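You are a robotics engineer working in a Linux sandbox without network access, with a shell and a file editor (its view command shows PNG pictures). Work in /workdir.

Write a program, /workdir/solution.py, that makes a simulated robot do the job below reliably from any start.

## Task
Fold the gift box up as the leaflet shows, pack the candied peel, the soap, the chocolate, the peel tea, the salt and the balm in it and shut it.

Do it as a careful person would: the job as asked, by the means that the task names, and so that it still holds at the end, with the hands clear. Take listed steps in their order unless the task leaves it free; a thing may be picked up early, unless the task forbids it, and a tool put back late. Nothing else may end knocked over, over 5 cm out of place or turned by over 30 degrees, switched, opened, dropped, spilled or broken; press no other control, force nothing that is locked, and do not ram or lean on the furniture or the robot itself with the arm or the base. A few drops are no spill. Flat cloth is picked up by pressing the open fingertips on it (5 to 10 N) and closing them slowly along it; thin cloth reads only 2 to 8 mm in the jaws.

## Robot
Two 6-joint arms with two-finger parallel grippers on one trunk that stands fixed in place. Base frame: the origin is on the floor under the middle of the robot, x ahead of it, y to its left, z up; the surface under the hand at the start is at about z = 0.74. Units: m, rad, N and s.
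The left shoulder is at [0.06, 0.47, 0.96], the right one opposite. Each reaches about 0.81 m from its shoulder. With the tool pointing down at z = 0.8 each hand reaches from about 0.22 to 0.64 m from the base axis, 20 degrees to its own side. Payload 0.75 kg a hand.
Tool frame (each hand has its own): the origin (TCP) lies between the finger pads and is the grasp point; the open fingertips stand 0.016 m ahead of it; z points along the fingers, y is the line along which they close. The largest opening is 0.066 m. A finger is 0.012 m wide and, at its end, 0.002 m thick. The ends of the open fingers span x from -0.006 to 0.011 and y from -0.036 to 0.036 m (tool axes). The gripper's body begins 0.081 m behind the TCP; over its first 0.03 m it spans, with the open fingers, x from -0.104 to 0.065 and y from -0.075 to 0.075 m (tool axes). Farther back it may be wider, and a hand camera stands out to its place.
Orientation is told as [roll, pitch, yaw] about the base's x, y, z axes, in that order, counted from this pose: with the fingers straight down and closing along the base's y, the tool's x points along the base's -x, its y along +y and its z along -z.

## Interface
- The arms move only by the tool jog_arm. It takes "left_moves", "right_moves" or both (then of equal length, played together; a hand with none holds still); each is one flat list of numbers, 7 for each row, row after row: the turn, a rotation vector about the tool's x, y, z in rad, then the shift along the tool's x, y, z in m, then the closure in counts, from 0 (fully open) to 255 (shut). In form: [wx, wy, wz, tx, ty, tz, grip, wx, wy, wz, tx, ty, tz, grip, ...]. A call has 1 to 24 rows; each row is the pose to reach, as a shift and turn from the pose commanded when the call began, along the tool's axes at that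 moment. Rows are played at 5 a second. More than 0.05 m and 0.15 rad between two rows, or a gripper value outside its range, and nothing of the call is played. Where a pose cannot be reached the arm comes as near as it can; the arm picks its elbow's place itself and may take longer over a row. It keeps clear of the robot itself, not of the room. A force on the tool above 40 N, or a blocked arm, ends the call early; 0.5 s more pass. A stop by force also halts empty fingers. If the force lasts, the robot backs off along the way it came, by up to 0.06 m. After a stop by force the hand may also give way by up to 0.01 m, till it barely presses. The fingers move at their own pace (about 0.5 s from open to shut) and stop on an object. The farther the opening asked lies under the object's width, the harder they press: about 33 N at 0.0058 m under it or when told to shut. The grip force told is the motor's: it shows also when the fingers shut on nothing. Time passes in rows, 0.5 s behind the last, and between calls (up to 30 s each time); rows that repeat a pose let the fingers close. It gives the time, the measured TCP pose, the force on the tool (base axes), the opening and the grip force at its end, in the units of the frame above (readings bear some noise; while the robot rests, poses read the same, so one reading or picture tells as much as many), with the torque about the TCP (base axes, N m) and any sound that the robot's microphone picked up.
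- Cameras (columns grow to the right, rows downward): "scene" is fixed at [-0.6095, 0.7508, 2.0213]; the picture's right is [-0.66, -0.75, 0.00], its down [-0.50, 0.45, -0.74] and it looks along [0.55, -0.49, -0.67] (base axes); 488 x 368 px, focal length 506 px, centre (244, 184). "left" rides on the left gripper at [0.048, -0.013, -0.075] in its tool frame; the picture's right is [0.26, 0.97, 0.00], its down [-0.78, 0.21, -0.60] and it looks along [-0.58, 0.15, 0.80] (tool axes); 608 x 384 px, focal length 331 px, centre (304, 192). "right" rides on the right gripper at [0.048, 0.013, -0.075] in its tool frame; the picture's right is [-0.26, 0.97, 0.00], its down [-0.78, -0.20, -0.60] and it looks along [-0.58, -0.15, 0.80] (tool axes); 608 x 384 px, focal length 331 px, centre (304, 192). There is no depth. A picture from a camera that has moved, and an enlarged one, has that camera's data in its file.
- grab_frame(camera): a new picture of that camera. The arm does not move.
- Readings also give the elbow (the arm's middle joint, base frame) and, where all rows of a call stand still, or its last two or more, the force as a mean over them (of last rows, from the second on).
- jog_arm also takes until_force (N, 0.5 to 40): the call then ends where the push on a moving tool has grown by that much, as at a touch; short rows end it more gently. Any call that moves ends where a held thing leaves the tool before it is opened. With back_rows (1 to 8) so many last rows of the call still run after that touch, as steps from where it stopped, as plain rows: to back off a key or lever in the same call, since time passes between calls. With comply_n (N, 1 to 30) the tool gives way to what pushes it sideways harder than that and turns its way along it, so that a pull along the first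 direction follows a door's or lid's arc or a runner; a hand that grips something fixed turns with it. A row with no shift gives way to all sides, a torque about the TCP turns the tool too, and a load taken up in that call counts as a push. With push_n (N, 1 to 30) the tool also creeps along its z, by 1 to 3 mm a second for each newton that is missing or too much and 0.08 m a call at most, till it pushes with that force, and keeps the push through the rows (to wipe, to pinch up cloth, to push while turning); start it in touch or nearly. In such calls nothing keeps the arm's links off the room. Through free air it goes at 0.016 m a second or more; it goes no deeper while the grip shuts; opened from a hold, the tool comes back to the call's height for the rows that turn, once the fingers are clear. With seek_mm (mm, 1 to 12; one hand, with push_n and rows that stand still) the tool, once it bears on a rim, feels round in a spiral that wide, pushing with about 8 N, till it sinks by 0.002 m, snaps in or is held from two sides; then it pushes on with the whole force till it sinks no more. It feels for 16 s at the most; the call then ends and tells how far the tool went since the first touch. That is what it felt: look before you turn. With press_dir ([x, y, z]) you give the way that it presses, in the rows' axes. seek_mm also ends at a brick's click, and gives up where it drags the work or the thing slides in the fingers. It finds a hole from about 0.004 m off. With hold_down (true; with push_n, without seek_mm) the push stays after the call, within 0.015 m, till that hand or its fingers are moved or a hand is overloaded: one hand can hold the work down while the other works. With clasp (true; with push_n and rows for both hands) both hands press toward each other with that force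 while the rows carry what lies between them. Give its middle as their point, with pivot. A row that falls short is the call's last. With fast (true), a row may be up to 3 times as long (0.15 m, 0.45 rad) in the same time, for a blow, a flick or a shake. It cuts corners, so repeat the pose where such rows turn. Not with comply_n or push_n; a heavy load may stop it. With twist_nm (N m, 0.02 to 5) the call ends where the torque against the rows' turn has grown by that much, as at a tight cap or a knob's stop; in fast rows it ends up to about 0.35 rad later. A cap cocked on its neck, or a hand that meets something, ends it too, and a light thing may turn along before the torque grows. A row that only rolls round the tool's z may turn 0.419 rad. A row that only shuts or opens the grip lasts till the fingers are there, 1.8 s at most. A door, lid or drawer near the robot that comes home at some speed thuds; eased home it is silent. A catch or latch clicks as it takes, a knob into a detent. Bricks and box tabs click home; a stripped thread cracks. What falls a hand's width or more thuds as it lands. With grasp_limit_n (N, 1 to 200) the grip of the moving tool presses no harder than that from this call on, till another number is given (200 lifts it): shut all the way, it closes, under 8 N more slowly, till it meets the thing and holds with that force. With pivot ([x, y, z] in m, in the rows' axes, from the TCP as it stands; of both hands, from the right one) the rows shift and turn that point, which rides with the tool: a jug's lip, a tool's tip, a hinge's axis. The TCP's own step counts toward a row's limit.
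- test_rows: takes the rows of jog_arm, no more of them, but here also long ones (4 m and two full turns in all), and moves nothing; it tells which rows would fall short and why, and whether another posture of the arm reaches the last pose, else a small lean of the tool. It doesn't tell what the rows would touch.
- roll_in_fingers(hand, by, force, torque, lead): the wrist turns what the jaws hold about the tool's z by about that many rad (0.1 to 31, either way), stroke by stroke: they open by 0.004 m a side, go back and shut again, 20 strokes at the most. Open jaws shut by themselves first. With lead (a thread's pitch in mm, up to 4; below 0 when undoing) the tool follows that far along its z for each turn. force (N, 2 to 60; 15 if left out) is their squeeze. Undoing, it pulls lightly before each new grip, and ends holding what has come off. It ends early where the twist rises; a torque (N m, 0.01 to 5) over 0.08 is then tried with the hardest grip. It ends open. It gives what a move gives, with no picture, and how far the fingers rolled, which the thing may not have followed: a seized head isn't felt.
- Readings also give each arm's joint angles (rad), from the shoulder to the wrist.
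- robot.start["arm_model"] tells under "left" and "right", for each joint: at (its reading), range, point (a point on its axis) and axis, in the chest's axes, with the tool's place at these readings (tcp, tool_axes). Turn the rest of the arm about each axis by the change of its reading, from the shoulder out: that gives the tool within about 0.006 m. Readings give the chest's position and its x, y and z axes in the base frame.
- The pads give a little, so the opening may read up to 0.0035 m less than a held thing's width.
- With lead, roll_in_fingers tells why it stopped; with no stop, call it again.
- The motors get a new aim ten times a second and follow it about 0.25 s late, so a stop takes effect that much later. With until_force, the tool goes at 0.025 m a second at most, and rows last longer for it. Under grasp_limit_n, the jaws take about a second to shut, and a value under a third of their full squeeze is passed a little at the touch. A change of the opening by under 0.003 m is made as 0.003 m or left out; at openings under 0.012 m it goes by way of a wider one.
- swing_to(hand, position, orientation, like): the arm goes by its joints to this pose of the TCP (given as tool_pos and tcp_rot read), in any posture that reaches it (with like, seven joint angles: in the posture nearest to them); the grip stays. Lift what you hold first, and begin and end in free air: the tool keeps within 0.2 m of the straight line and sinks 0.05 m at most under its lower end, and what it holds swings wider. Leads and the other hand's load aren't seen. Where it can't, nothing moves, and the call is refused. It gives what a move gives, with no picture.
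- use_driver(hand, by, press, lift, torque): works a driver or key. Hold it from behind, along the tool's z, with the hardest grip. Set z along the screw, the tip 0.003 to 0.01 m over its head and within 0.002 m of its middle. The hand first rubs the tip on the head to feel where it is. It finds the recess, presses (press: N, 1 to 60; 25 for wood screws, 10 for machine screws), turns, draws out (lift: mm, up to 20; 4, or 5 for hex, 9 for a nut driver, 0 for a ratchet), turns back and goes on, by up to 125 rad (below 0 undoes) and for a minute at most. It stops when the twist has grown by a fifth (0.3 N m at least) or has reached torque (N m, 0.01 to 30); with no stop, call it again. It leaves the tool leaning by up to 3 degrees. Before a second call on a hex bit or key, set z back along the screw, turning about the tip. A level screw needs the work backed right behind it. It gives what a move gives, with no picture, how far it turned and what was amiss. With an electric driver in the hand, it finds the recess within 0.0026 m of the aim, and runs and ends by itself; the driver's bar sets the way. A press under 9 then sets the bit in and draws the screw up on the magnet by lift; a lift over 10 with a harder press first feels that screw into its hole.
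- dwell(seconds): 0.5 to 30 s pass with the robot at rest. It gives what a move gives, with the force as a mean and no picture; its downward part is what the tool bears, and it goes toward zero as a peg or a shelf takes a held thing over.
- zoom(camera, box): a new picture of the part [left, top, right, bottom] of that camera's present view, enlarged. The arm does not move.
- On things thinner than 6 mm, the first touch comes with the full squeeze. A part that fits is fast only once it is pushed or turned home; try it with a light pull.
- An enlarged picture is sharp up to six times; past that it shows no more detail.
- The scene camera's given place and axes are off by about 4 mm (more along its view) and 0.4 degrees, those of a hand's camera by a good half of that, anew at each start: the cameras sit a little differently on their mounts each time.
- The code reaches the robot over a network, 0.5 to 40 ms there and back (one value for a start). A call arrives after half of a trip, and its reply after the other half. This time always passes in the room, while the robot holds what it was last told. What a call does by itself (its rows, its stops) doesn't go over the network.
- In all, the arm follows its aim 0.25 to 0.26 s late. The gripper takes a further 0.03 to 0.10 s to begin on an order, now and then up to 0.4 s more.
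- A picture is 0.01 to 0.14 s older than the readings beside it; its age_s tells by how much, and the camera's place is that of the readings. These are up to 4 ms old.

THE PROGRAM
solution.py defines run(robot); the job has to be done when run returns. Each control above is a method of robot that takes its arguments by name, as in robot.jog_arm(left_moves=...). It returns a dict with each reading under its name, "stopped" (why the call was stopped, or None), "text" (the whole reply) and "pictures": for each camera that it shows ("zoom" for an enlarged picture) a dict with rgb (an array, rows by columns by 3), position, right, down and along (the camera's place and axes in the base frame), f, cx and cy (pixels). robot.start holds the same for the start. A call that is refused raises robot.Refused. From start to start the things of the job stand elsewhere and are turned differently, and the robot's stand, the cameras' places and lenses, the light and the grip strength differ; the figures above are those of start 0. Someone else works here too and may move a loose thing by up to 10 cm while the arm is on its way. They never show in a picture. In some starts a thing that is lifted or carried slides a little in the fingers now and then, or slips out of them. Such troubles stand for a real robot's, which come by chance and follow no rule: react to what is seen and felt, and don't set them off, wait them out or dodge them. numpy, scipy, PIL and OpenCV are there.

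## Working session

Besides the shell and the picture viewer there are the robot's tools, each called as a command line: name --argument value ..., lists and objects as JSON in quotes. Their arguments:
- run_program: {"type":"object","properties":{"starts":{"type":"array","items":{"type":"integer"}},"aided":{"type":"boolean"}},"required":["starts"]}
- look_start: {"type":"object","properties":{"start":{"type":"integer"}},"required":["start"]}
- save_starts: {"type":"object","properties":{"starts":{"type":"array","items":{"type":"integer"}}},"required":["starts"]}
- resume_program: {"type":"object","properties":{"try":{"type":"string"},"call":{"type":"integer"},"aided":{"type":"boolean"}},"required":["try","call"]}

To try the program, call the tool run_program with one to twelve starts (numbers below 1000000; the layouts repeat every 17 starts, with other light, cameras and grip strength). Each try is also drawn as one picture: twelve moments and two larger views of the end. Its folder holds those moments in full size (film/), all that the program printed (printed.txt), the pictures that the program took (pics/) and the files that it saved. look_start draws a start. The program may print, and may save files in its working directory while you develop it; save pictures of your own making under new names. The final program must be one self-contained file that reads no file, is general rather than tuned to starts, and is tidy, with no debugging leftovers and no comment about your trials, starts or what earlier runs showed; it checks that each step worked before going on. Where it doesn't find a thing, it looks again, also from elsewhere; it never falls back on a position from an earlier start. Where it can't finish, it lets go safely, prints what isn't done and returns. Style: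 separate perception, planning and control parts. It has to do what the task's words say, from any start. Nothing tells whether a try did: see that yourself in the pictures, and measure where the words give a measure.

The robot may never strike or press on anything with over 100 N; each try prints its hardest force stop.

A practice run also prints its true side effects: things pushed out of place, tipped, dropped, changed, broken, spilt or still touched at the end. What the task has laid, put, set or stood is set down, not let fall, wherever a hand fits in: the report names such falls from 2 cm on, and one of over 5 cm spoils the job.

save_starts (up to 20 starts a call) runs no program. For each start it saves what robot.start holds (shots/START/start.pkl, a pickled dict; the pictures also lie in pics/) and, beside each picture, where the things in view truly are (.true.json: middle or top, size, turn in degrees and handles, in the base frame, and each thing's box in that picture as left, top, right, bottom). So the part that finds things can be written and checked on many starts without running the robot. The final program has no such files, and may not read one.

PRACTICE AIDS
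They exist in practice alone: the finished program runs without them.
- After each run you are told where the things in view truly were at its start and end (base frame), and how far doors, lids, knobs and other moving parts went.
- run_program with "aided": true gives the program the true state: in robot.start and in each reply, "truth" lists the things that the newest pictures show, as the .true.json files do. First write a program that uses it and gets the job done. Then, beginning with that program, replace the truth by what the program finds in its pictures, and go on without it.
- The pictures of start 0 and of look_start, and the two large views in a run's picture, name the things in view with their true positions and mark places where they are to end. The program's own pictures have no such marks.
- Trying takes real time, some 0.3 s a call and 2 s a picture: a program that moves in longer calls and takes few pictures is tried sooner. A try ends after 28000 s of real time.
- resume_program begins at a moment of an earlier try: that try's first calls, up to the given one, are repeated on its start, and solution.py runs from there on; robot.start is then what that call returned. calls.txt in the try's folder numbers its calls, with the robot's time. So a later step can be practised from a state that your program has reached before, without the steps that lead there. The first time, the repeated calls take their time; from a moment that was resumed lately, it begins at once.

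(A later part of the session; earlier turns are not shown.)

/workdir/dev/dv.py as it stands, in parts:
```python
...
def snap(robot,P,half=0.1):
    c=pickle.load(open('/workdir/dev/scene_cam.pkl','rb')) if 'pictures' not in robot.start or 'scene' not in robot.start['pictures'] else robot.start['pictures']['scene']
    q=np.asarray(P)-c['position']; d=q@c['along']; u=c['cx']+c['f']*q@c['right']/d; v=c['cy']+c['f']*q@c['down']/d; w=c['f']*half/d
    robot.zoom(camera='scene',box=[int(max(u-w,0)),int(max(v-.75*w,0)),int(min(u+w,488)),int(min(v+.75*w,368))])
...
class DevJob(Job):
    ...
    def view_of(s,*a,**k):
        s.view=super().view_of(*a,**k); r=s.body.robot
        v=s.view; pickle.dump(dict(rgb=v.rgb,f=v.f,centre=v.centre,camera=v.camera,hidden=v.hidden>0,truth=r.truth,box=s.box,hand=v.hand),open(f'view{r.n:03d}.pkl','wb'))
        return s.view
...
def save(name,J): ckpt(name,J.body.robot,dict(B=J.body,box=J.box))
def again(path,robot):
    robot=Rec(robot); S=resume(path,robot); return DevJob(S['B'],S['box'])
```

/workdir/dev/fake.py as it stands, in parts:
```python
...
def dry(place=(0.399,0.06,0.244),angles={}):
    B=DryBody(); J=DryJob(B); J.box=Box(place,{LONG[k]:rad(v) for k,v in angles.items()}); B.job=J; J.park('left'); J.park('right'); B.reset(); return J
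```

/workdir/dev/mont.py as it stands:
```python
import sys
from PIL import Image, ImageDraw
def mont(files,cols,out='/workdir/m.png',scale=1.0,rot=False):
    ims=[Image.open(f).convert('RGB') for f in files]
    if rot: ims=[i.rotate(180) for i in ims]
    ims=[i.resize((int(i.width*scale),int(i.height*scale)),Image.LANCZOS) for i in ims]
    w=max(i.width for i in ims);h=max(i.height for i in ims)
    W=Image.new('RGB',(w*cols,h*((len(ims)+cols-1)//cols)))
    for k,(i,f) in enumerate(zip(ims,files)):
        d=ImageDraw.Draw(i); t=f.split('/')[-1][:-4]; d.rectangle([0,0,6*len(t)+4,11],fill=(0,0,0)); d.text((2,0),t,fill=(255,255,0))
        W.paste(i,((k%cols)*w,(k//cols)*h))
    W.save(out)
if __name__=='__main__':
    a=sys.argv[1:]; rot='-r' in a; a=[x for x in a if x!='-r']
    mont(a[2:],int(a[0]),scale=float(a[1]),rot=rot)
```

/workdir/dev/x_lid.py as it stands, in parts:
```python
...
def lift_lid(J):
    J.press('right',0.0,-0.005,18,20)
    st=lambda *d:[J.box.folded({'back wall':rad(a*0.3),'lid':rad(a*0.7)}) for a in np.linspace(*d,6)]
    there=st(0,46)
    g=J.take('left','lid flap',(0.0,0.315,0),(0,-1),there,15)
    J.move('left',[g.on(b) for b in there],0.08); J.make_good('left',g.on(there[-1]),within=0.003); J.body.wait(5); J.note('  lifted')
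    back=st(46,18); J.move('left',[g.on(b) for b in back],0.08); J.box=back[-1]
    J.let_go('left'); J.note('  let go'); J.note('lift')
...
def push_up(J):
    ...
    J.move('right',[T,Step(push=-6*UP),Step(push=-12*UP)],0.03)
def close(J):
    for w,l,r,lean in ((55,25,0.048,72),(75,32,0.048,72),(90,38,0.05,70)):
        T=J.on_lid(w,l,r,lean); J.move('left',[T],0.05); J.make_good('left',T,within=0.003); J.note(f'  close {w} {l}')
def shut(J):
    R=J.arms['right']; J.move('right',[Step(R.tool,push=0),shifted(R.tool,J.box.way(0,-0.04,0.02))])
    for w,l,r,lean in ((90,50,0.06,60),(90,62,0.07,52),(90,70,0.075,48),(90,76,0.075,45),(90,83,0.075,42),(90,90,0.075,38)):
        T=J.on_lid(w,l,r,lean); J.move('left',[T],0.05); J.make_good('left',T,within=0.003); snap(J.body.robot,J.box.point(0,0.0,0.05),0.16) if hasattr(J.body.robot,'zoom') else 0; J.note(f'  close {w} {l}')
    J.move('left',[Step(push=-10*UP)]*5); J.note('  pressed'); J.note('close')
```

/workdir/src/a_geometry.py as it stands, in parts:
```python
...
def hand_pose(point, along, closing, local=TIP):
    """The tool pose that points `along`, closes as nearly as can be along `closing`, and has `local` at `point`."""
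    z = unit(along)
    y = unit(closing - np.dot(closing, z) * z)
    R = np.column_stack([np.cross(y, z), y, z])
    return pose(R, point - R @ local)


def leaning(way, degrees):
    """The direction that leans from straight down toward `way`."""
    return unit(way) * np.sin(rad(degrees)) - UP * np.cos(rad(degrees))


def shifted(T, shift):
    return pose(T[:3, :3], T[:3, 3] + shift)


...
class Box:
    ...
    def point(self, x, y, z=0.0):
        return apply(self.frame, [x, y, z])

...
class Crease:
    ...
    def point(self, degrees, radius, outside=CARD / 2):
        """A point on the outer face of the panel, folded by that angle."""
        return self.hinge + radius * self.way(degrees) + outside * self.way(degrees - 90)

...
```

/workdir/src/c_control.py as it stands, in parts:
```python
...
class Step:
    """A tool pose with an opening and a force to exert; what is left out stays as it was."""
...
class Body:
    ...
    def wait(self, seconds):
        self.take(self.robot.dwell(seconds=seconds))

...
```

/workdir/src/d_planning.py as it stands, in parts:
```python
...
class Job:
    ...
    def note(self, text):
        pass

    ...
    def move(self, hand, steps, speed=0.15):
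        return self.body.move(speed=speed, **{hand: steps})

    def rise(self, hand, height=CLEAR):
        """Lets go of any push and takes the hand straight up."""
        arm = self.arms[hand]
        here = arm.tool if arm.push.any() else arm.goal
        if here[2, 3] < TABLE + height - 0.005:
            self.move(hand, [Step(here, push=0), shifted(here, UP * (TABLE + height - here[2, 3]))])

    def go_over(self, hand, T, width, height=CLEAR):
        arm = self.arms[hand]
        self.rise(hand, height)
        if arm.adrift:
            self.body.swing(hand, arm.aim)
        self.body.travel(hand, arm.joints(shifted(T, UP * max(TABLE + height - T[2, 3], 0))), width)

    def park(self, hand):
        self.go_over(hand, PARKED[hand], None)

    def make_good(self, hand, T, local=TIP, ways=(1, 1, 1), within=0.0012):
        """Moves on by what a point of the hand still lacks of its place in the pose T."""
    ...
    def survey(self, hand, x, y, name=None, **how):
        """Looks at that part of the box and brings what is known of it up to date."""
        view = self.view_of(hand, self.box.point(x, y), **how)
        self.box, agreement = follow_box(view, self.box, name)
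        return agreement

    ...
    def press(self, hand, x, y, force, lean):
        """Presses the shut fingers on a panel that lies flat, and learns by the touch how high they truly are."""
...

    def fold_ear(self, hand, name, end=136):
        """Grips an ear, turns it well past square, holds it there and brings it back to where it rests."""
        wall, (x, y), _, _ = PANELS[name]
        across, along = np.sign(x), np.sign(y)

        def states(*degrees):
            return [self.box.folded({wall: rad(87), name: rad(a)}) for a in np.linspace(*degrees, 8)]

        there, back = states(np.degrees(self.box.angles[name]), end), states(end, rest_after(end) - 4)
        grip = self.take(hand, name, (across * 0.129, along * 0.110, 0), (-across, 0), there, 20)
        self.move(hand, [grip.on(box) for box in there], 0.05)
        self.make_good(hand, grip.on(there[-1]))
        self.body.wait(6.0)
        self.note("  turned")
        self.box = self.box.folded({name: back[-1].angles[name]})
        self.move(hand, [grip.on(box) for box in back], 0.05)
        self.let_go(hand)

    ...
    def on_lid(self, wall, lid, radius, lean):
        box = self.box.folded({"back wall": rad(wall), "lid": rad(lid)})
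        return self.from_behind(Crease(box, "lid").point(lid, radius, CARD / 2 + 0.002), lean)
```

View /workdir/start0/pics/000_scene.png

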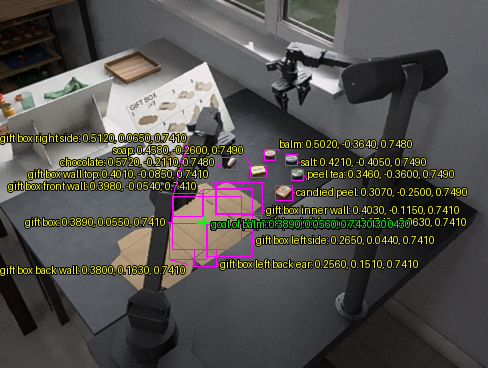

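```bash
cd /workdir; python3 dev/mont.py 3 0.8 runs/054_start11/pics/{1083_right,1082_left,1084_scene,1108_right,1107_left,1126_zoom}.png; ls shots/11 shots/11/pics
```

```text
shots/11:
pics
start.pkl

shots/11/pics:
000_left.json
000_left.png
000_left.true.json
000_right.json
000_right.png
000_right.true.json
000_scene.json
000_scene.png
000_scene.true.json
```

View /workdir/m.png

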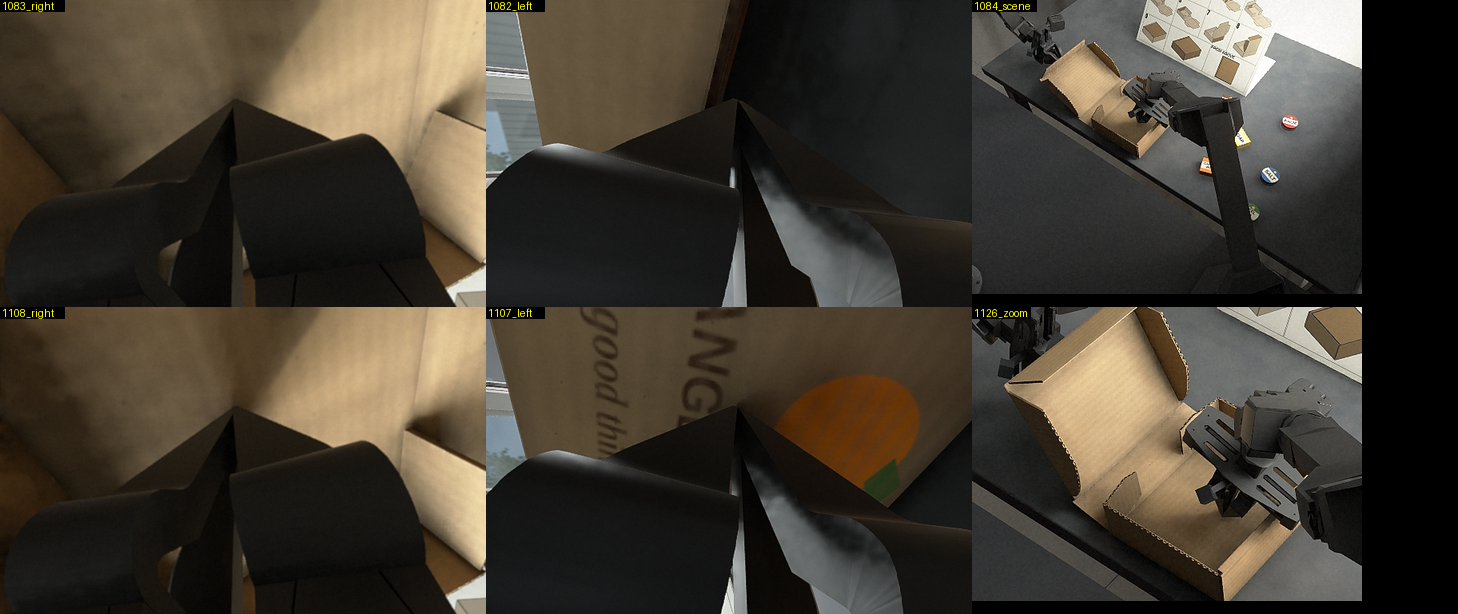

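```bash
cd /workdir
python3 - <<'E'
import re
s=open('src/d_planning.py').read()
s=s.replace("def fold_ear(self, hand, name, end=136):","def fold_ear(self, hand, name, end=155):")
s=s.replace("(across * 0.129, along * 0.110, 0), (-across, 0), there, 20)","(across * 0.131, along * 0.119, 0), (-across, 0), there, 20)")
open('src/d_planning.py','w').write(s)
E
cat > solution.py <<'E'
import sys; sys.path.insert(0,'/workdir/dev')
from x_lid import *
def run(robot):
    J=again('053_start11/carried',robot); J.watch='left'; J.cheat=True; J.both=True
    L,R=J.arms['left'],J.arms['right']; B=J.body
    J.press('right',0.0,-0.045,14,28)
    for n in ('left back ear','right back ear'):
        J.fold_ear('left',n); J.note('  ear done')
    J.rise('right'); J.survey('left',0,0.06); J.note('ears'); save('ears',J)
    lift_lid(J); push_up(J); snap(B.robot,J.box.point(0,0.08,0.05),0.22); save('bw',J)
E
cat > dev/t1.py <<'E'
import sys; sys.path.insert(0,'/workdir/dev')
from fake import *
from x_lid import *
A=dict(RS=89,LS=89,RBE=75,LBE=75,RFE=90,LFE=90,FW=90,WT=78,IW=101,RW=90,LW=90,FLAP=94)
J=dry((0.37,0.02,0.0),A)
J.press('right',0.0,-0.045,14,28); J.note('press')
for n in ('left back ear','right back ear'):
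    J.fold_ear('left',n); J.note(n)
E
python3 dev/t1.py
```

```text
press                  hands=372 table=54 stand=123 leaf=159 box=17 bend=1.36 q1=0.75 q5=0.51 q4=0.54 q3=0.66 rows 34
left back ear          hands=1 table=114 stand=34 leaf=241 box=59 bend=1.38 q1=0.62 q5=1.28 q4=0.84 q3=0.06 rows 119
right back ear         hands=12 table=117 stand=60 leaf=110 box=61 bend=0.66 q1=0.99 q5=1.91 q4=0.96 q3=0.05 rows 202
```

```bash
cd /workdir; cat > solution.py <<'E'
import sys; sys.path.insert(0,'/workdir/dev')
from x_lid import *
def run(robot):
    J=again('053_start11/carried',robot); J.watch='left'; J.cheat=True; J.both=True
    L,R=J.arms['left'],J.arms['right']; B=J.body
    ridge(J)
    for n in ('left back ear','right back ear'):
        J.fold_ear('left',n); J.note('  ear done')
    J.rise('right'); J.park('right'); J.survey('left',0,0.06); J.note('ears'); save('ears',J)
    lift_lid(J); push_up(J); snap(B.robot,J.box.point(0,0.08,0.05),0.22); save('bw',J)
E
cat >> dev/x_lid.py <<'E'
def ridge(J):
    T=hand_pose(J.box.point(0,-0.077,0.0595),leaning(J.box.way(0,1),40),J.box.way(0,1))
    J.go_over('right',T,0,0.14); J.move('right',[shifted(T,0.012*UP)]); J.make_good('right',shifted(T,0.012*UP))
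    J.move('right',[T,Step(push=-6*UP),Step(push=-12*UP)],0.03)
E
sed -i "s/^J.press.*/ridge(J); J.note('press')/" dev/t1.py; python3 dev/t1.py
```

```text
press                  hands=417 table=87 stand=122 leaf=174 box=81 bend=1.59 q1=0.56 q5=0.34 q4=0.56 q3=1.14 rows 32
left back ear          hands=27 table=114 stand=34 leaf=241 box=59 bend=1.38 q1=0.62 q5=1.28 q4=0.84 q3=0.06 rows 117
right back ear         hands=70 table=117 stand=60 leaf=110 box=61 bend=0.66 q1=0.99 q5=1.91 q4=0.96 q3=0.05 rows 200
```

resume_program --try "053_start11" --call 986 --aided true

```text
start 11: the program ran to its end; ended at 1617 s after 136 calls; force stops 0; side effects: gift box is still touched; gift box lid is still touched; picture: runs/055_start11/film.png
truly, at the start (base frame, m): gift box middle [0.399, 0.06, 0.741], turned 14.0 degrees; candied peel middle [0.353, -0.23, 0.749], turned -71.0 degrees; gift box inside top [0.398, 0.061, 0.743], turned 14.0 degrees; soap middle [0.479, -0.242, 0.749], turned -123.0 degrees; chocolate middle [0.572, -0.156, 0.748], turned -77.0 degrees; peel tea middle [0.299, -0.372, 0.749], turned -97.0 degrees; salt middle [0.419, -0.365, 0.749], turned -114.0 degrees; balm middle [0.607, -0.331, 0.748], turned -76.0 degrees; gift box left side middle [0.278, 0.029, 0.741], turned to 0.0 degrees (shut 90.0, open 0.0); gift box left front ear middle [0.305, -0.075, 0.741], turned to -0.0 degrees (shut 90.0, open 0.0); gift box left back ear middle [0.252, 0.133, 0.741], turned to 0.0 degrees (shut 90.0, open 0.0); gift box front wall middle [0.426, -0.046, 0.741], turned to -0.0 degrees (shut 90.0, open 0.0); gift box wall top middle [0.433, -0.076, 0.741], turned to -0.0 degrees (shut 90.0, open 0.0); gift box back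 wall middle [0.372, 0.166, 0.741], turned to -0.0 degrees (shut 90.0, open 0.0); gift box inner wall middle [0.441, -0.106, 0.741], turned to -0.0 degrees (shut 90.0, open 0.0); gift box left lid wing middle [0.236, 0.242, 0.741], turned to 0.0 degrees (shut 90.0, open 0.0)
truly, at the end (base frame, m): gift box middle [0.372, 0.026, 0.741], turned 0.0 degrees; candied peel middle [0.353, -0.23, 0.749], turned -71.0 degrees; gift box inside top [0.372, 0.028, 0.743], turned 0.0 degrees; soap middle [0.479, -0.242, 0.749], turned -123.0 degrees; chocolate middle [0.572, -0.156, 0.748], turned -77.0 degrees; peel tea middle [0.299, -0.372, 0.749], turned -97.0 degrees; salt middle [0.419, -0.365, 0.749], turned -114.0 degrees; balm middle [0.607, -0.331, 0.748], turned -76.0 degrees; gift box lid middle [0.373, 0.203, 0.831], turned to 12.3 degrees (shut 90.0, open 0.0); gift box inner wall middle [0.372, -0.049, 0.771], turned to 101.1 degrees (shut 90.0, open 0.0); gift box front wall middle [0.372, -0.056, 0.769], turned to 89.6 degrees (shut 90.0, open 0.0); gift box wall top middle [0.372, -0.052, 0.797], turned to 78.0 degrees (shut 90.0, open 0.0); gift box lid flap middle [0.374, 0.236, 0.903], turned to 93.2 degrees (shut 90.0, open 0.0); gift box back wall middle [0.373, 0.13, 0.758], turned to 36.1 degrees (shut 90.0, open 0.0); gift box left side middle [0.275, 0.027, 0.769], turned to 88.6 degrees (shut 90.0, open 0.0); gift box left lid wing middle [0.281, 0.19, 0.848], turned to 89.8 degrees (shut 90.0, open 0.0)
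truly, parts that move: gift box left side turns from 90 (shut) to 0 (open) degrees: 0 at the start, 0 to 88.7 on the way, 88.6 at the end; gift box left front ear turns from 90 (shut) to 0 (open) degrees: -0 at the start, -0 to -0 on the way, -0 at the end; gift box left back ear turns from 90 (shut) to 0 (open) degrees: 0 at the start, 0 to 155.9 on the way, 88.3 at the end; gift box front wall turns from 90 (shut) to 0 (open) degrees: -0 at the start, -0 to 90.5 on the way, 89.6 at the end; gift box wall top turns from 90 (shut) to 0 (open) degrees: -0 at the start, -0 to 78.1 on the way, 78 at the end; gift box back wall turns from 90 (shut) to 0 (open) degrees: -0 at the start, -1.1 to 76.1 on the way, 36.1 at the end; gift box inner wall turns from 90 (shut) to 0 (open) degrees: -0 at the start, -0 to 101.1 on the way, 101.1 at the end; gift box left lid wing turns from 90 (shut) to 0 (open) degrees: 0 at the start, 0 to 89.8 on the way, 89.8 at the end
e=[ 0.  -1.6  0.3] | box [0.371, 0.025, 0.742] y0 t0 RS=88.7 LS=88.6 RBE=87.1 LBE=88.3 FW=89.6 WT=78 IW=101 RW=90.3 LW=89.8 FLAP=93.6
[1056] ears: (370.9,23.1,-0.3) RS=90 LS=89 RBE=87 LBE=86 RFE=90 LFE=90 FW=92 WT=76 IW=101 RW=92 LW=89 FLAP=94 sh=0.97 | box [0.371, 0.025, 0.742] y0 t0 RS=88.7 LS=88.6 RBE=87.1 LBE=88.3 WT=78 RW=90.3 LW=89.8
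CKPT ears 1056
[1067]   gripped: w=2.1 sq=16 F=4 e=[ 0.   0.5 -1.1] | box [0.372, 0.026, 0.741] y0 t0 RS=88.7 LS=88.6 RBE=87.1 LBE=88.3 FW=89.6 WT=78 IW=101.1 RW=90.3 LW=89.8 FLAP=94.5
[1073]   lifted: w=2.1 sq=15 F=14 e=[0.3 4.  0.7] | box [0.372, 0.026, 0.741] y0 t0 RS=88.7 LS=88.6 LBE=88.3 FW=89.6 WT=78 IW=101.1 LID=28.2 FLAP=96.5
[1079]   let go: w=26.2 sq=0 F=5 e=[0.2 0.4 2. ] | box [0.372, 0.026, 0.741] y0 t0 RS=88.7 LS=88.6 RBE=87.1 LBE=88.3 FW=89.6 WT=78 IW=101.1 FLAP=93.2
[1079] lift: (370.9,23.1,-0.3) RS=90 LS=89 RBE=87 LBE=86 RFE=90 LFE=90 FW=92 WT=76 IW=101 BW=5 LID=13 RW=92 LW=89 FLAP=94 sh=0.97 | box [0.372, 0.026, 0.741] y0 t0 RS=88.7 LS=88.6 RBE=87.1 LBE=88.3 FW=89.6 WT=78 IW=101.1 FLAP=93.2
[1085]   scooped: w=0.6 sq=0 F=6 e=[-0.8  0.6 -1.2] | box [0.372, 0.026, 0.741] y0 t0 RS=88.7 LS=88.6 LBE=88.3 FW=89.6 WT=78 IW=101.1 LID=16.8 FLAP=93.2
[1090]   under: w=0.4 sq=0 F=7 e=[ 3.1  4.  -1.8] | box [0.372, 0.026, 0.741] y0 t0 LS=88.6 FW=89.6 WT=78 IW=101.1 BW=23.4 LID=27.1 RW=90.3 FLAP=93.2
[1095]   wall 30 36: w=0.4 sq=0 F=4 e=[4.  2.8 2.2] | box [0.372, 0.026, 0.741] y0 t0 LS=88.6 FW=89.6 WT=78 IW=101.1 BW=34.3 LID=26.1 RW=90.3 FLAP=93.2
[1099]   wall 45 33: w=0.4 sq=0 F=8 e=[0.7 2.5 0.5] | box [0.372, 0.026, 0.741] y0 t0 RS=88.7 LS=88.6 FW=89.6 WT=78 IW=101.1 BW=47.5 LID=24.3 RW=90.3
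[1106]   wall 60 32: w=0.6 sq=0 F=7 e=[1.1 2.8 0.7] | box [0.372, 0.026, 0.741] y0 t0 RS=88.7 LS=88.6 FW=89.6 WT=78 IW=101.1 BW=64.3 LID=21.6 RW=90.3
[1113]   wall 72 32: w=0.6 sq=0 F=5 e=[1.6 2.7 0.5] | box [0.372, 0.026, 0.741] y0 t0 RS=88.7 LS=88.6 FW=89.6 WT=78 IW=101.1 BW=76.1 LID=20.9 RW=90.3
[1117]   held: w=0.6 sq=0 F=6 e=[1.5 2.7 0.6] | box [0.372, 0.026, 0.741] y0 t0 RS=88.7 LS=88.6 FW=89.6 WT=78 IW=101.1 BW=76.1 LID=20.9 RW=90.3
[1121]   back: w=0.8 sq=0 F=4 e=[-1.8 -0.1 -0.2] | box [0.372, 0.026, 0.741] y0 t0 LS=88.6 FW=89.6 WT=78 IW=101.1 BW=36.1 LID=12.3 LW=89.8 FLAP=93.2
[1121] push: (370.9,23.1,-0.3) RS=90 LS=89 RBE=87 LBE=86 RFE=90 LFE=90 FW=92 WT=76 IW=101 BW=5 LID=13 RW=92 LW=89 FLAP=94 sh=0.97 | box [0.372, 0.026, 0.741] y0 t0 LS=88.6 FW=89.6 WT=78 IW=101.1 BW=36.1 LID=12.3 LW=89.8 FLAP=93.2
CKPT bw 1122
```

```bash
cd /workdir
python3 - <<'E'
s=open('dev/x_lid.py').read()
a=s.index('def close(J)'); b=s.index('def ridge(J)')
s=s[:a]+'''def close(J):
    for w,l,r,lean in ((55,20,0.048,72),(75,24,0.048,72),(90,30,0.05,70),(91,45,0.055,62)):
        T=J.on_lid(w,l,r,lean); J.move('left',[T],0.05); J.make_good('left',T,within=0.003); J.note(f'  close {w} {l}')
    save('half',J)
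def shut(J):
    R=J.arms['right']; J.rise('right',0.09); J.move('right',[shifted(R.goal,J.box.way(0,-0.08,0.02))])
    J.view_of('right',J.box.point(0,-0.04,0.05),0.25,way=J.box.way(0,1),slope=40)
    for w,l,r,lean in ((90,60,0.06,52),(90,70,0.065,48),(89,76,0.065,45),(89,83,0.065,42),(90,90,0.065,38)):
        T=J.on_lid(w,l,r,lean); J.move('left',[T],0.05); J.make_good('left',T,within=0.003); J.note(f'  close {w} {l}')
    J.move('left',[Step(push=-10*UP)]*5); J.note('  pressed'); J.note('close'); save('pressed',J)
    J.rise('left',0.2); J.body.wait(3); J.note('  free')
'''+s[b:]
open('dev/x_lid.py','w').write(s)
E
cat > solution.py <<'E'
import sys; sys.path.insert(0,'/workdir/dev')
from x_lid import *
def run(robot):
    J=again('055_start11/bw',robot); J.watch='left'; J.cheat=True; J.both=True
    L,R=J.arms['left'],J.arms['right']; B=J.body
    J.rise('right'); ridge(J); close(J); shut(J); snap(B.robot,J.box.point(0,0.03,0.05),0.18)
E
```

```text
(no output)
```

resume_program --try "055_start11" --call 1122 --aided true

```text
start 11: the program ran to its end; ended at 1656 s after 68 calls; force stops 0; side effects: none; picture: runs/056_start11/film.png
truly, at the start (base frame, m): gift box middle [0.399, 0.06, 0.741], turned 14.0 degrees; candied peel middle [0.353, -0.23, 0.749], turned -71.0 degrees; gift box inside top [0.398, 0.061, 0.743], turned 14.0 degrees; soap middle [0.479, -0.242, 0.749], turned -123.0 degrees; chocolate middle [0.572, -0.156, 0.748], turned -77.0 degrees; peel tea middle [0.299, -0.372, 0.749], turned -97.0 degrees; salt middle [0.419, -0.365, 0.749], turned -114.0 degrees; balm middle [0.607, -0.331, 0.748], turned -76.0 degrees; gift box left side middle [0.278, 0.029, 0.741], turned to 0.0 degrees (shut 90.0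, open 0.0); gift box left front ear middle [0.305, -0.075, 0.741], turned to -0.0 degrees (shut 90.0, open 0.0); gift box left back ear middle [0.252, 0.133, 0.741], turned to 0.0 degrees (shut 90.0, open 0.0); gift box front wall middle [0.426, -0.046, 0.741], turned to -0.0 degrees (shut 90.0, open 0.0); gift box wall top middle [0.433, -0.076, 0.741], turned to -0.0 degrees (shut 90.0, open 0.0); gift box back wall middle [0.372, 0.166, 0.741], turned to -0.0 degrees (shut 90.0, open 0.0); gift box inner wall middle [0.441, -0.106, 0.741], turned to -0.0 degrees (shut 90.0, open 0.0); gift box left lid wing middle [0.236, 0.242, 0.741], turned to 0.0 degrees (shut 90.0, open 0.0)
truly, at the end (base frame, m): gift box middle [0.37, -0.167, 0.741], turned 1.0 degrees; candied peel middle [0.345, -0.277, 0.749], turned -89.0 degrees; gift box inside top [0.37, -0.166, 0.743], turned 1.0 degrees; soap middle [0.489, -0.256, 0.749], turned -125.0 degrees; chocolate middle [0.572, -0.156, 0.748], turned -77.0 degrees; peel tea middle [0.299, -0.372, 0.749], turned -97.0 degrees; salt middle [0.419, -0.365, 0.749], turned -114.0 degrees; balm middle [0.607, -0.331, 0.748], turned -76.0 degrees; gift box lid flap middle [0.368, 0.025, 0.913], turned to 93.2 degrees (shut 90.0, open 0.0); gift box lid middle [0.368, 0.002, 0.838], turned to 18.6 degrees (shut 90.0, open 0.0); gift box right lid wing middle [0.461, -0.013, 0.853], turned to 90.2 degrees (shut 90.0, open 0.0); gift box left lid wing middle [0.277, -0.015, 0.853], turned to 89.8 degrees (shut 90.0, open 0.0); gift box wall top middle [0.371, -0.246, 0.797], turned to 78.0 degrees (shut 90.0, open 0.0); gift box right back ear middle [0.437, -0.088, 0.77], turned to 89.6 degrees (shut 90.0, open 0.0); gift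 box left back ear middle [0.302, -0.09, 0.77], turned to 90.1 degrees (shut 90.0, open 0.0); gift box back wall middle [0.369, -0.064, 0.758], turned to 36.9 degrees (shut 90.0, open 0.0)
truly, parts that move: gift box left side turns from 90 (shut) to 0 (open) degrees: 0 at the start, 0 to 88.7 on the way, 88.7 at the end; gift box left front ear turns from 90 (shut) to 0 (open) degrees: -0 at the start, -0 to -0 on the way, -0 at the end; gift box left back ear turns from 90 (shut) to 0 (open) degrees: 0 at the start, 0 to 155.9 on the way, 90.1 at the end; gift box front wall turns from 90 (shut) to 0 (open) degrees: -0 at the start, -0 to 90.5 on the way, 89.6 at the end; gift box wall top turns from 90 (shut) to 0 (open) degrees: -0 at the start, -0 to 78.1 on the way, 78 at the end; gift box back wall turns from 90 (shut) to 0 (open) degrees: -0 at the start, -1.1 to 90.5 on the way, 36.9 at the end; gift box inner wall turns from 90 (shut) to 0 (open) degrees: -0 at the start, -0 to 101.1 on the way, 101.1 at the end; gift box left lid wing turns from 90 (shut) to 0 (open) degrees: 0 at the start, 0 to 89.8 on the way, 89.8 at the end
[1135]   close 55 20: w=0.6 sq=0 F=6 e=[ 1.6 -0.1  1.1] | box [0.372, 0.025, 0.742] y0 t0 RS=88.7 LS=88.6 RBE=88.5 LBE=88.5 FW=89.6 WT=78 IW=101.1 BW=57.2 LID=13.8 RW=90.3 LW=89.8 FLAP=93.2
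[1140]   close 75 24: w=0.6 sq=0 F=4 e=[4.2 2.  2.2] | box [0.372, 0.025, 0.742] y0 t0 RS=88.7 LS=88.6 RBE=88.5 LBE=88.5 FW=89.6 WT=78 IW=101.1 BW=76.4 LID=17.6 RW=90.3 LW=89.8 FLAP=93.2
[1145]   close 90 30: w=0.4 sq=0 F=6 e=[4.6 2.2 0.1] | box [0.372, 0.025, 0.741] y0 t0 RS=88.7 LS=88.6 RBE=90 LBE=90 FW=89.6 WT=78 IW=101.1 BW=90.5 LID=25.8 RW=90.2 LW=89.8 FLAP=93.2
[1152]   close 91 45: w=0.0 sq=18 F=9 e=[9.  5.4 2.9] | box [0.372, 0.025, 0.742] y0 t1 RS=88.7 LS=88.7 RBE=90.1 LBE=90.1 FW=89.7 WT=78 IW=101.1 BW=90.5 LID=43.1 RW=90.2 LW=89.8 FLAP=93.2
CKPT half 1152
[1163]   close 90 60: w=0.0 sq=18 F=4 e=[2.4 0.3 0.9] | box [0.372, -0.07, 0.742] y0 t0 RS=88.7 LS=88.7 RBE=89.7 LBE=90.1 FW=89.6 WT=78 IW=101.1 BW=53.7 LID=20.5 RW=90.2 LW=89.8 FLAP=93.2
[1167]   close 90 70: w=0.0 sq=19 F=10 e=[ 1.9 -0.2  1.1] | box [0.373, -0.093, 0.741] y0 t0 RBE=89.7 LBE=90.1 FW=89.6 WT=78 IW=101.1 BW=50.3 LID=21.5 RW=90.2 LW=89.8 FLAP=93.2
[1171]   close 89 76: w=0.0 sq=19 F=9 e=[ 2.3 -0.3  1. ] | box [0.374, -0.108, 0.741] y0 t0 RBE=89.7 LBE=90.1 FW=89.6 WT=78 IW=101.1 BW=47.5 LID=21.7 RW=90.2 LW=89.8 FLAP=93.2
[1175]   close 89 83: w=0.0 sq=19 F=10 e=[2.1 0.3 0.3] | box [0.375, -0.131, 0.741] y1 t0 RBE=89.7 LBE=90.1 FW=89.6 WT=78 IW=101.1 BW=43.4 LID=21 RW=90.2 LW=89.8 FLAP=93.2
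[1180]   close 90 90: w=0.0 sq=19 F=5 e=[ 3.7  1.2 -0.3] | box [0.374, -0.155, 0.742] y0 t0 RS=88.7 LS=88.7 RBE=89.6 LBE=90.1 WT=78 IW=101.1 BW=38.8 LID=19.9 RW=90.2 LW=89.8 FLAP=93.2
[1184]   pressed: w=0.0 sq=19 F=3 e=[-1.5  6.2 -9.7] | box [0.371, -0.166, 0.742] y1 t0 RS=88.7 LS=88.7 RBE=89.6 LBE=90.1 WT=78 IW=101.1 BW=35.5 LID=18.9 RW=90.2 LW=89.8 FLAP=93.2
[1184] close: (370.9,23.1,-0.3) RS=90 LS=89 RBE=87 LBE=86 RFE=90 LFE=90 FW=92 WT=76 IW=101 BW=38 LID=18 RW=92 LW=89 FLAP=94 sh=0.00 | box [0.371, -0.166, 0.742] y1 t0 RS=88.7 LS=88.7 RBE=89.6 LBE=90.1 WT=78 IW=101.1 BW=35.5 LID=18.9 RW=90.2 LW=89.8 FLAP=93.2
CKPT pressed 1184
[1189]   free: w=0.0 sq=19 F=5 e=[ 1.1 -0.4  1.4] | box [0.37, -0.167, 0.741] y1 t0 RBE=89.6 LBE=90.1 WT=78 BW=36.9 LID=18.6 RW=90.2 LW=89.8 FLAP=93.2
```

```bash
cd /workdir
python3 - <<'E'
s=open('dev/x_lid.py').read()
a=s.index('def close(J)'); b=s.index('def ridge(J)')
s=s[:a]+'''def close(J):
    for w,l,r,lean in ((55,20,0.048,72),(75,24,0.048,72),(90,30,0.05,70),(90,45,0.055,62)):
        T=J.on_lid(w,l,r,lean); J.move('left',[T],0.05)
    J.note('  half'); save('half',J)
def shut(J):
    R=J.arms['right']
    for w,l,r,lean in ((90,60,0.06,55),(90,70,0.062,52),(90,76,0.062,50),(90,83,0.062,50),(90,90,0.062,50)):
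        T=J.on_lid(w,l,r,lean); J.move('left',[T],0.04); J.make_good('left',T,within=0.003,ways=(0,1,1)); J.note(f'  close {w} {l}')
    J.move('left',[Step(push=-10*UP)]*5); J.note('  pressed'); J.note('close'); save('pressed',J)
    J.rise('right',0.12); J.note('  right off')
    J.rise('left',0.2); J.body.wait(3); J.note('  free')
'''+s[b:]
s=s.replace("def ridge(J):\n    T=hand_pose(J.box.point(0,-0.077,0.0595)","def ridge(J,y=-0.077):\n    T=hand_pose(J.box.point(0,y,0.0595)")
open('dev/x_lid.py','w').write(s)
E
sed -i 's/ridge(J);/ridge(J,-0.0735);/' solution.py
```

```text
(no output)
```

resume_program --try "055_start11" --call 1122 --aided true

```text
start 11: the program ran to its end; ended at 1648 s after 55 calls; force stops 0; side effects: gift box lid is still touched; picture: runs/057_start11/film.png
truly, at the start (base frame, m): gift box middle [0.399, 0.06, 0.741], turned 14.0 degrees; candied peel middle [0.353, -0.23, 0.749], turned -71.0 degrees; gift box inside top [0.398, 0.061, 0.743], turned 14.0 degrees; soap middle [0.479, -0.242, 0.749], turned -123.0 degrees; chocolate middle [0.572, -0.156, 0.748], turned -77.0 degrees; peel tea middle [0.299, -0.372, 0.749], turned -97.0 degrees; salt middle [0.419, -0.365, 0.749], turned -114.0 degrees; balm middle [0.607, -0.331, 0.748], turned -76.0 degrees; gift box left side middle [0.278, 0.029, 0.741], turned to 0.0 degrees (shut 90.0, open 0.0); gift box left front ear middle [0.305, -0.075, 0.741], turned to -0.0 degrees (shut 90.0, open 0.0); gift box left back ear middle [0.252, 0.133, 0.741], turned to 0.0 degrees (shut 90.0, open 0.0); gift box front wall middle [0.426, -0.046, 0.741], turned to -0.0 degrees (shut 90.0, open 0.0); gift box wall top middle [0.433, -0.076, 0.741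], turned to -0.0 degrees (shut 90.0, open 0.0); gift box back wall middle [0.372, 0.166, 0.741], turned to -0.0 degrees (shut 90.0, open 0.0); gift box inner wall middle [0.441, -0.106, 0.741], turned to -0.0 degrees (shut 90.0, open 0.0); gift box left lid wing middle [0.236, 0.242, 0.741], turned to 0.0 degrees (shut 90.0, open 0.0)
truly, at the end (base frame, m): gift box middle [0.375, 0.142, 0.824], turned -1.0 degrees; candied peel middle [0.353, -0.23, 0.749], turned -71.0 degrees; peel tea middle [0.299, -0.372, 0.749], turned -97.0 degrees; salt middle [0.419, -0.365, 0.749], turned -114.0 degrees; balm middle [0.607, -0.331, 0.748], turned -76.0 degrees; gift box lid flap middle [0.373, -0.042, 0.884], turned to 93.4 degrees (shut 90.0, open 0.0); gift box lid middle [0.374, 0.026, 0.924], turned to 53.8 degrees (shut 90.0, open 0.0); gift box back wall middle [0.375, 0.122, 0.923], turned to 49.4 degrees (shut 90.0, open 0.0); gift box left back ear middle [0.308, 0.116, 0.903], turned to 88.8 degrees (shut 90.0, open 0.0); gift box left lid wing middle [0.282, 0.029, 0.903], turned to 89.8 degrees (shut 90.0, open 0.0); gift box left side middle [0.279, 0.116, 0.824], turned to 89.8 degrees (shut 90.0, open 0.0); gift box wall top middle [0.375, 0.086, 0.745], turned to 79.3 degrees (shut 90.0, open 0.0); gift box inner wall middle [0.375, 0.113, 0.749], turned to 99.9 degrees (shut 90.0, open 0.0); gift box front wall middle [0.375, 0.114, 0.742], turned to 89.6 degrees (shut 90.0, open 0.0); gift box leaflet middle [0.728, 0.028, 0.873], turned -91.0 degrees
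truly, parts that move: gift box left side turns from 90 (shut) to 0 (open) degrees: 0 at the start, 0 to 89.8 on the way, 89.8 at the end; gift box left front ear turns from 90 (shut) to 0 (open) degrees: -0 at the start, -0 to -0 on the way, -0 at the end; gift box left back ear turns from 90 (shut) to 0 (open) degrees: 0 at the start, 0 to 93.2 on the way, 88.8 at the end; gift box front wall turns from 90 (shut) to 0 (open) degrees: -0 at the start, -0 to 90.4 on the way, 89.6 at the end; gift box wall top turns from 90 (shut) to 0 (open) degrees: -0 at the start, -0 to 79.3 on the way, 79.3 at the end; gift box back wall turns from 90 (shut) to 0 (open) degrees: -0 at the start, -0 to 90.6 on the way, 49.4 at the end; gift box inner wall turns from 90 (shut) to 0 (open) degrees: -0 at the start, -0 to 101.1 on the way, 99.9 at the end; gift box left lid wing turns from 90 (shut) to 0 (open) degrees: 0 at the start, 0 to 89.8 on the way, 89.8 at the end
[1135]   half: w=0.0 sq=18 F=8 e=[3.8 3.4 0.4] | box [0.372, 0.019, 0.742] y0 t0 RBE=90.1 LBE=90.1 FW=90.4 WT=78.3 IW=100.8 BW=90.5 LID=33.2 RW=90.2 LW=89.8 FLAP=93.2
CKPT half 1135
[1140]   close 90 60: w=0.0 sq=19 F=11 e=[5.4 4.2 0.9] | box [0.372, 0.019, 0.742] y0 t0 RBE=90.1 LBE=90.1 FW=90.1 WT=78.3 IW=100.8 BW=90.5 LID=54.4 RW=90.2 LW=89.8 FLAP=93.2
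[1145]   close 90 70: w=0.0 sq=19 F=14 e=[5.7 6.  1.2] | box [0.372, 0.019, 0.741] y0 t0 RBE=90.1 LBE=90.1 FW=90 WT=78.3 IW=100.8 BW=90.5 LID=64 RW=90.2 LW=89.8 FLAP=94.1
[1150]   close 90 76: w=0.0 sq=19 F=19 e=[6.5 4.3 3.8] | box [0.372, 0.019, 0.741] y-1 t0 RBE=91.1 LBE=91.4 FW=90.1 WT=78.3 IW=100.8 BW=90.5 LID=70.8 RW=90.2 LW=89.8 FLAP=103.3
[1155]   close 90 83: w=0.0 sq=18 F=13 e=[6.5 2.1 4.4] | box [0.373, 0.018, 0.741] y-1 t0 RS=88.8 RBE=91.6 LBE=93 FW=90.4 WT=78.3 IW=100.8 BW=90.5 LID=79.5 RW=90.2 FLAP=106.7
[1163]   close 90 90: w=0.0 sq=19 F=14 e=[ 8.4 -4.8 17.6] | box [0.373, 0.018, 0.741] y-1 t0 RBE=90.8 LBE=92.2 FW=90.2 WT=78.3 IW=100.8 BW=90 LID=85.5 RW=90.2 FLAP=115.4
[1167]   pressed: w=0.0 sq=19 F=20 e=[ 8.1 -2.8 14.5] | box [0.373, 0.018, 0.741] y-1 t0 RBE=89.4 LBE=89.4 FW=90 WT=79.3 IW=99.8 BW=87.8 LID=90.1 FLAP=115.4
[1167] close: (370.9,23.1,-0.3) RS=90 LS=89 RBE=87 LBE=86 RFE=90 LFE=90 FW=92 WT=76 IW=101 BW=38 LID=18 RW=92 LW=89 FLAP=94 sh=0.00 | box [0.373, 0.018, 0.741] y-1 t0 RBE=89.4 LBE=89.4 FW=90 WT=79.3 IW=99.8 BW=87.8 LID=90.1 FLAP=115.4
CKPT pressed 1167
[1171]   right off: w=0.0 sq=19 F=18 e=[ 6.8 -1.7  9.7] | box [0.371, 0.02, 0.741] y-1 t0 RBE=89.5 LBE=89.7 FW=89.6 WT=79.3 IW=99.9 BW=88 LID=95 RW=90 FLAP=102.7
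[1176]   free: w=0.0 sq=20 F=5 e=[ 2.3 -1.5  0.8] | box [0.375, 0.142, 0.824] y-1 t90 RS=89.8 LS=89.8 RBE=88.9 LBE=88.8 WT=79.3 BW=49.4 LID=53.8 RW=90 LW=89.8 FLAP=93.4
```

```bash
cd /workdir
cat > solution.py <<'E'
import sys; sys.path.insert(0,'/workdir/dev')
from x_lid import *
def run(robot):
    J=again('057_start11/half',robot); J.watch='left'; J.cheat=True; J.both=True
    L,R=J.arms['left'],J.arms['right']; B=J.body
    J.box=Box(J.box.place+[0,-0.006,0],J.box.angles)
    for w,l,r,lean in ((90,60,0.06,55),(90,70,0.062,52),(90,78,0.062,50)):
        T=J.on_lid(w,l,r,lean); J.move('left',[T],0.04)
    J.make_good('left',T,within=0.003,ways=(0,1,1)); J.note('  in')
    T=hand_pose(J.box.point(0,-0.0835,0.04),leaning(J.box.way(0,1),55),J.box.way(0,1))
    J.move('right',[Step(R.tool,push=0),shifted(R.tool,J.box.way(0,-0.002,0.003)),shifted(R.tool,J.box.way(0,-0.02,0.003)),shifted(T,J.box.way(0,-0.006)),T],0.05); J.note('  backstop'); save('in',J)
    for w,l,r,lean in ((90,83,0.062,50),(90,87,0.062,50),(90,90,0.062,50),(90,93,0.062,50)):
        T=J.on_lid(w,l,r,lean); J.move('left',[T],0.04); J.make_good('left',T,within=0.002,ways=(0,1,1)); B.wait(1); J.note(f'  close {w} {l}')
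    for f in (5,10,20):
        J.move('left',[Step(push=-f*UP)]*5); J.note(f'  pressed {f}')
    snap(B.robot,J.box.point(0,0.0,0.05),0.16)
    for l in (88,80,70):
        J.move('left',[Step(J.on_lid(90,l,0.062,50),push=0)],0.04); B.wait(1); J.note(f'  up {l}')
E
```

```text
(no output)
```

resume_program --try "057_start11" --call 1135 --aided true

```text
start 11: the program ran to its end; ended at 1660 s after 63 calls; force stops 0; side effects: gift box roll is still touched; gift box lid is still touched; picture: runs/058_start11/film.png
truly, at the start (base frame, m): gift box middle [0.399, 0.06, 0.741], turned 14.0 degrees; candied peel middle [0.353, -0.23, 0.749], turned -71.0 degrees; gift box inside top [0.398, 0.061, 0.743], turned 14.0 degrees; soap middle [0.479, -0.242, 0.749], turned -123.0 degrees; chocolate middle [0.572, -0.156, 0.748], turned -77.0 degrees; peel tea middle [0.299, -0.372, 0.749], turned -97.0 degrees; salt middle [0.419, -0.365, 0.749], turned -114.0 degrees; balm middle [0.607, -0.331, 0.748], turned -76.0 degrees; gift box left side middle [0.278, 0.029, 0.741], turned to 0.0 degrees (shut 90.0, open 0.0); gift box left front ear middle [0.305, -0.075, 0.741], turned to -0.0 degrees (shut 90.0, open 0.0); gift box left back ear middle [0.252, 0.133, 0.741], turned to 0.0 degrees (shut 90.0, open 0.0); gift box front wall middle [0.426, -0.046, 0.741], turned to -0.0 degrees (shut 90.0, open 0.0); gift box wall top middle [0.433, -0.076, 0.741], turned to -0.0 degrees (shut 90.0, open 0.0); gift box back wall middle [0.372, 0.166, 0.741], turned to -0.0 degrees (shut 90.0, open 0.0); gift box inner wall middle [0.441, -0.106, 0.741], turned to -0.0 degrees (shut 90.0, open 0.0); gift box left lid wing middle [0.236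, 0.242, 0.741], turned to 0.0 degrees (shut 90.0, open 0.0)
truly, at the end (base frame, m): gift box middle [0.376, 0.023, 0.741], turned 2.0 degrees; candied peel middle [0.353, -0.23, 0.749], turned -71.0 degrees; gift box inside top [0.375, 0.024, 0.743], turned 2.0 degrees; soap middle [0.479, -0.242, 0.749], turned -123.0 degrees; peel tea middle [0.299, -0.372, 0.749], turned -97.0 degrees; gift box wall top middle [0.378, -0.055, 0.797], turned to 78.3 degrees (shut 90.0, open 0.0); gift box lid middle [0.375, 0.036, 0.822], turned to 74.6 degrees (shut 90.0, open 0.0); gift box lid flap middle [0.378, -0.042, 0.825], turned to 93.9 degrees (shut 90.0, open 0.0); gift box front wall middle [0.378, -0.059, 0.769], turned to 90.5 degrees (shut 90.0, open 0.0); gift box inner wall middle [0.378, -0.052, 0.771], turned to 100.8 degrees (shut 90.0, open 0.0); gift box back wall middle [0.373, 0.106, 0.769], turned to 85.9 degrees (shut 90.0, open 0.0); gift box right lid wing middle [0.467, 0.028, 0.803], turned to 90.2 degrees (shut 90.0, open 0.0); gift box left lid wing middle [0.283, 0.023, 0.803], turned to 89.8 degrees (shut 90.0, open 0.0); gift box left back ear middle [0.306, 0.099, 0.769], turned to 89.4 degrees (shut 90.0, open 0.0); gift box right side middle [0.472, 0.026, 0.769], turned to 89.5 degrees (shut 90.0, open 0.0); gift box left side middle [0.279, 0.02, 0.769], turned to 89.6 degrees (shut 90.0, open 0.0)
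truly, parts that move: gift box left side turns from 90 (shut) to 0 (open) degrees: 0 at the start, 0 to 89.6 on the way, 89.6 at the end; gift box left front ear turns from 90 (shut) to 0 (open) degrees: -0 at the start, -0 to -0 on the way, -0 at the end; gift box left back ear turns from 90 (shut) to 0 (open) degrees: 0 at the start, 0 to 92.1 on the way, 89.4 at the end; gift box front wall turns from 90 (shut) to 0 (open) degrees: -0 at the start, -0 to 90.5 on the way, 90.5 at the end; gift box wall top turns from 90 (shut) to 0 (open) degrees: -0 at the start, -0 to 78.4 on the way, 78.3 at the end; gift box back wall turns from 90 (shut) to 0 (open) degrees: -0 at the start, -0 to 90.5 on the way, 85.9 at the end; gift box inner wall turns from 90 (shut) to 0 (open) degrees: -0 at the start, -0 to 101.1 on the way, 100.8 at the end; gift box left lid wing turns from 90 (shut) to 0 (open) degrees: 0 at the start, 0 to 89.8 on the way, 89.8 at the end
[1142]   in: w=0.0 sq=19 F=13 e=[8.2 4.5 3.7] | box [0.374, 0.018, 0.741] y-1 t0 RS=88.8 LS=88.8 RBE=91.8 FW=90.4 WT=78.4 IW=100.7 BW=90.5 LID=76 LW=89.8 FLAP=105.4
[1146]   backstop: w=0.0 sq=19 F=7 e=[ 3.5 -0.8  3.1] | box [0.375, 0.022, 0.741] y2 t0 LS=88.8 FW=90.5 WT=78.3 IW=100.8 BW=90.5 LID=78.2 LW=89.8 FLAP=98.3
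CKPT in 1146
[1152]   close 90 83: w=0.0 sq=19 F=6 e=[ 0.9 -1.8  3. ] | box [0.375, 0.022, 0.741] y2 t0 LS=88.8 FW=90.5 WT=78.3 IW=100.8 BW=90.3 LID=82.5 LW=89.8 FLAP=96.2
[1157]   close 90 87: w=0.0 sq=20 F=11 e=[ 1.5 -0.   1.9] | box [0.375, 0.022, 0.741] y2 t0 LS=88.8 FW=90.5 WT=78.3 IW=100.8 BW=90.4 LID=84.3 LW=89.8 FLAP=95.2
[1165]   close 90 90: w=0.0 sq=19 F=5 e=[ 1.3 -2.2  4. ] | box [0.375, 0.022, 0.741] y2 t0 RS=89.3 LS=89.3 FW=90.5 WT=78.3 IW=100.8 BW=90.1 LID=90.5 LW=89.8 FLAP=93.6
[1170]   close 90 93: w=0.0 sq=19 F=7 e=[1.4 0.9 1.4] | box [0.375, 0.022, 0.741] y2 t0 RS=89.3 LS=89.4 FW=90.5 WT=78.3 IW=100.8 BW=90.2 LID=91 LW=89.8
[1174]   pressed 5: w=0.0 sq=19 F=8 e=[1.1 1.1 0.3] | box [0.375, 0.022, 0.741] y2 t0 RS=89.4 LS=89.5 FW=90.5 WT=78.3 IW=100.8 BW=90.1 LID=92 LW=89.8
[1178]   pressed 10: w=0.0 sq=19 F=11 e=[ 1.2  0.9 -0.3] | box [0.375, 0.022, 0.741] y2 t0 RS=89.5 LS=89.6 FW=90.5 WT=78.3 IW=100.8 BW=90.3 LID=92.2 LW=89.8
[1182]   pressed 20: w=0.0 sq=19 F=23 e=[ 1.4  0.8 -0.6] | box [0.375, 0.022, 0.741] y2 t0 RS=89.5 LS=89.6 FW=90.4 WT=78.3 IW=100.8 BW=90.4 LID=92.1 LW=89.8
[1188]   up 88: w=0.0 sq=18 F=5 e=[ 1.5 -0.7  2.4] | box [0.375, 0.023, 0.741] y2 t0 RS=89.5 LS=89.6 LBE=91.9 FW=90.5 WT=78.3 IW=100.8 BW=88.8 LID=86.6 RW=90.2 LW=89.8 FLAP=93.7
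[1193]   up 80: w=0.0 sq=19 F=9 e=[-0.1 -1.1  1.3] | box [0.376, 0.023, 0.741] y2 t0 RS=89.5 LS=89.6 LBE=89.5 FW=90.5 WT=78.3 IW=100.8 BW=86.9 LID=82.4 RW=90.2 LW=89.8 FLAP=93.8
[1198]   up 70: w=0.0 sq=19 F=10 e=[ 0.3 -1.2  0.8] | box [0.376, 0.023, 0.741] y2 t0 RS=89.5 LS=89.6 LBE=89.4 FW=90.5 WT=78.3 IW=100.8 BW=85.9 LID=74.6 RW=90.2 LW=89.8 FLAP=93.9
```

```bash
cd /workdir
ls runs/00[0-4]*/pics | head -70; ls runs/058_start11/pics | grep zoom
```

```text
runs/002_start1/pics:
000_left.json
000_left.png
000_right.json
000_right.png
000_scene.json
000_scene.png
001_zoom.json
001_zoom.png
002_zoom.json
002_zoom.png
003_zoom.json
003_zoom.png
004_zoom.json
004_zoom.png
005_zoom.json
005_zoom.png
006_zoom.json
006_zoom.png
007_zoom.json
007_zoom.png

runs/003_start7/pics:
000_left.json
000_left.png
000_right.json
000_right.png
000_scene.json
000_scene.png
004_left.json
004_left.png
005_zoom.json
005_zoom.png
006_zoom.json
006_zoom.png
007_zoom.json
007_zoom.png
008_zoom.json
008_zoom.png

runs/004_start7/pics:
000_left.json
000_left.png
000_right.json
000_right.png
000_scene.json
000_scene.png
002_scene.json
002_scene.png
003_zoom.json
003_zoom.png
004_zoom.json
004_zoom.png
005_zoom.json
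005_zoom.png
006_zoom.json
006_zoom.png
007_zoom.json
007_zoom.png
008_zoom.json
008_zoom.png
009_zoom.json
009_zoom.png
010_zoom.json
010_zoom.png
011_zoom.json
011_zoom.png
012_zoom.json
012_zoom.png
013_zoom.json
1257_zoom.json
1257_zoom.png
```

```bash
cd /workdir; python3 dev/mont.py 2 1.0 runs/003_start7/pics/00[5-8]_zoom.png
```

```text
(no output)
```

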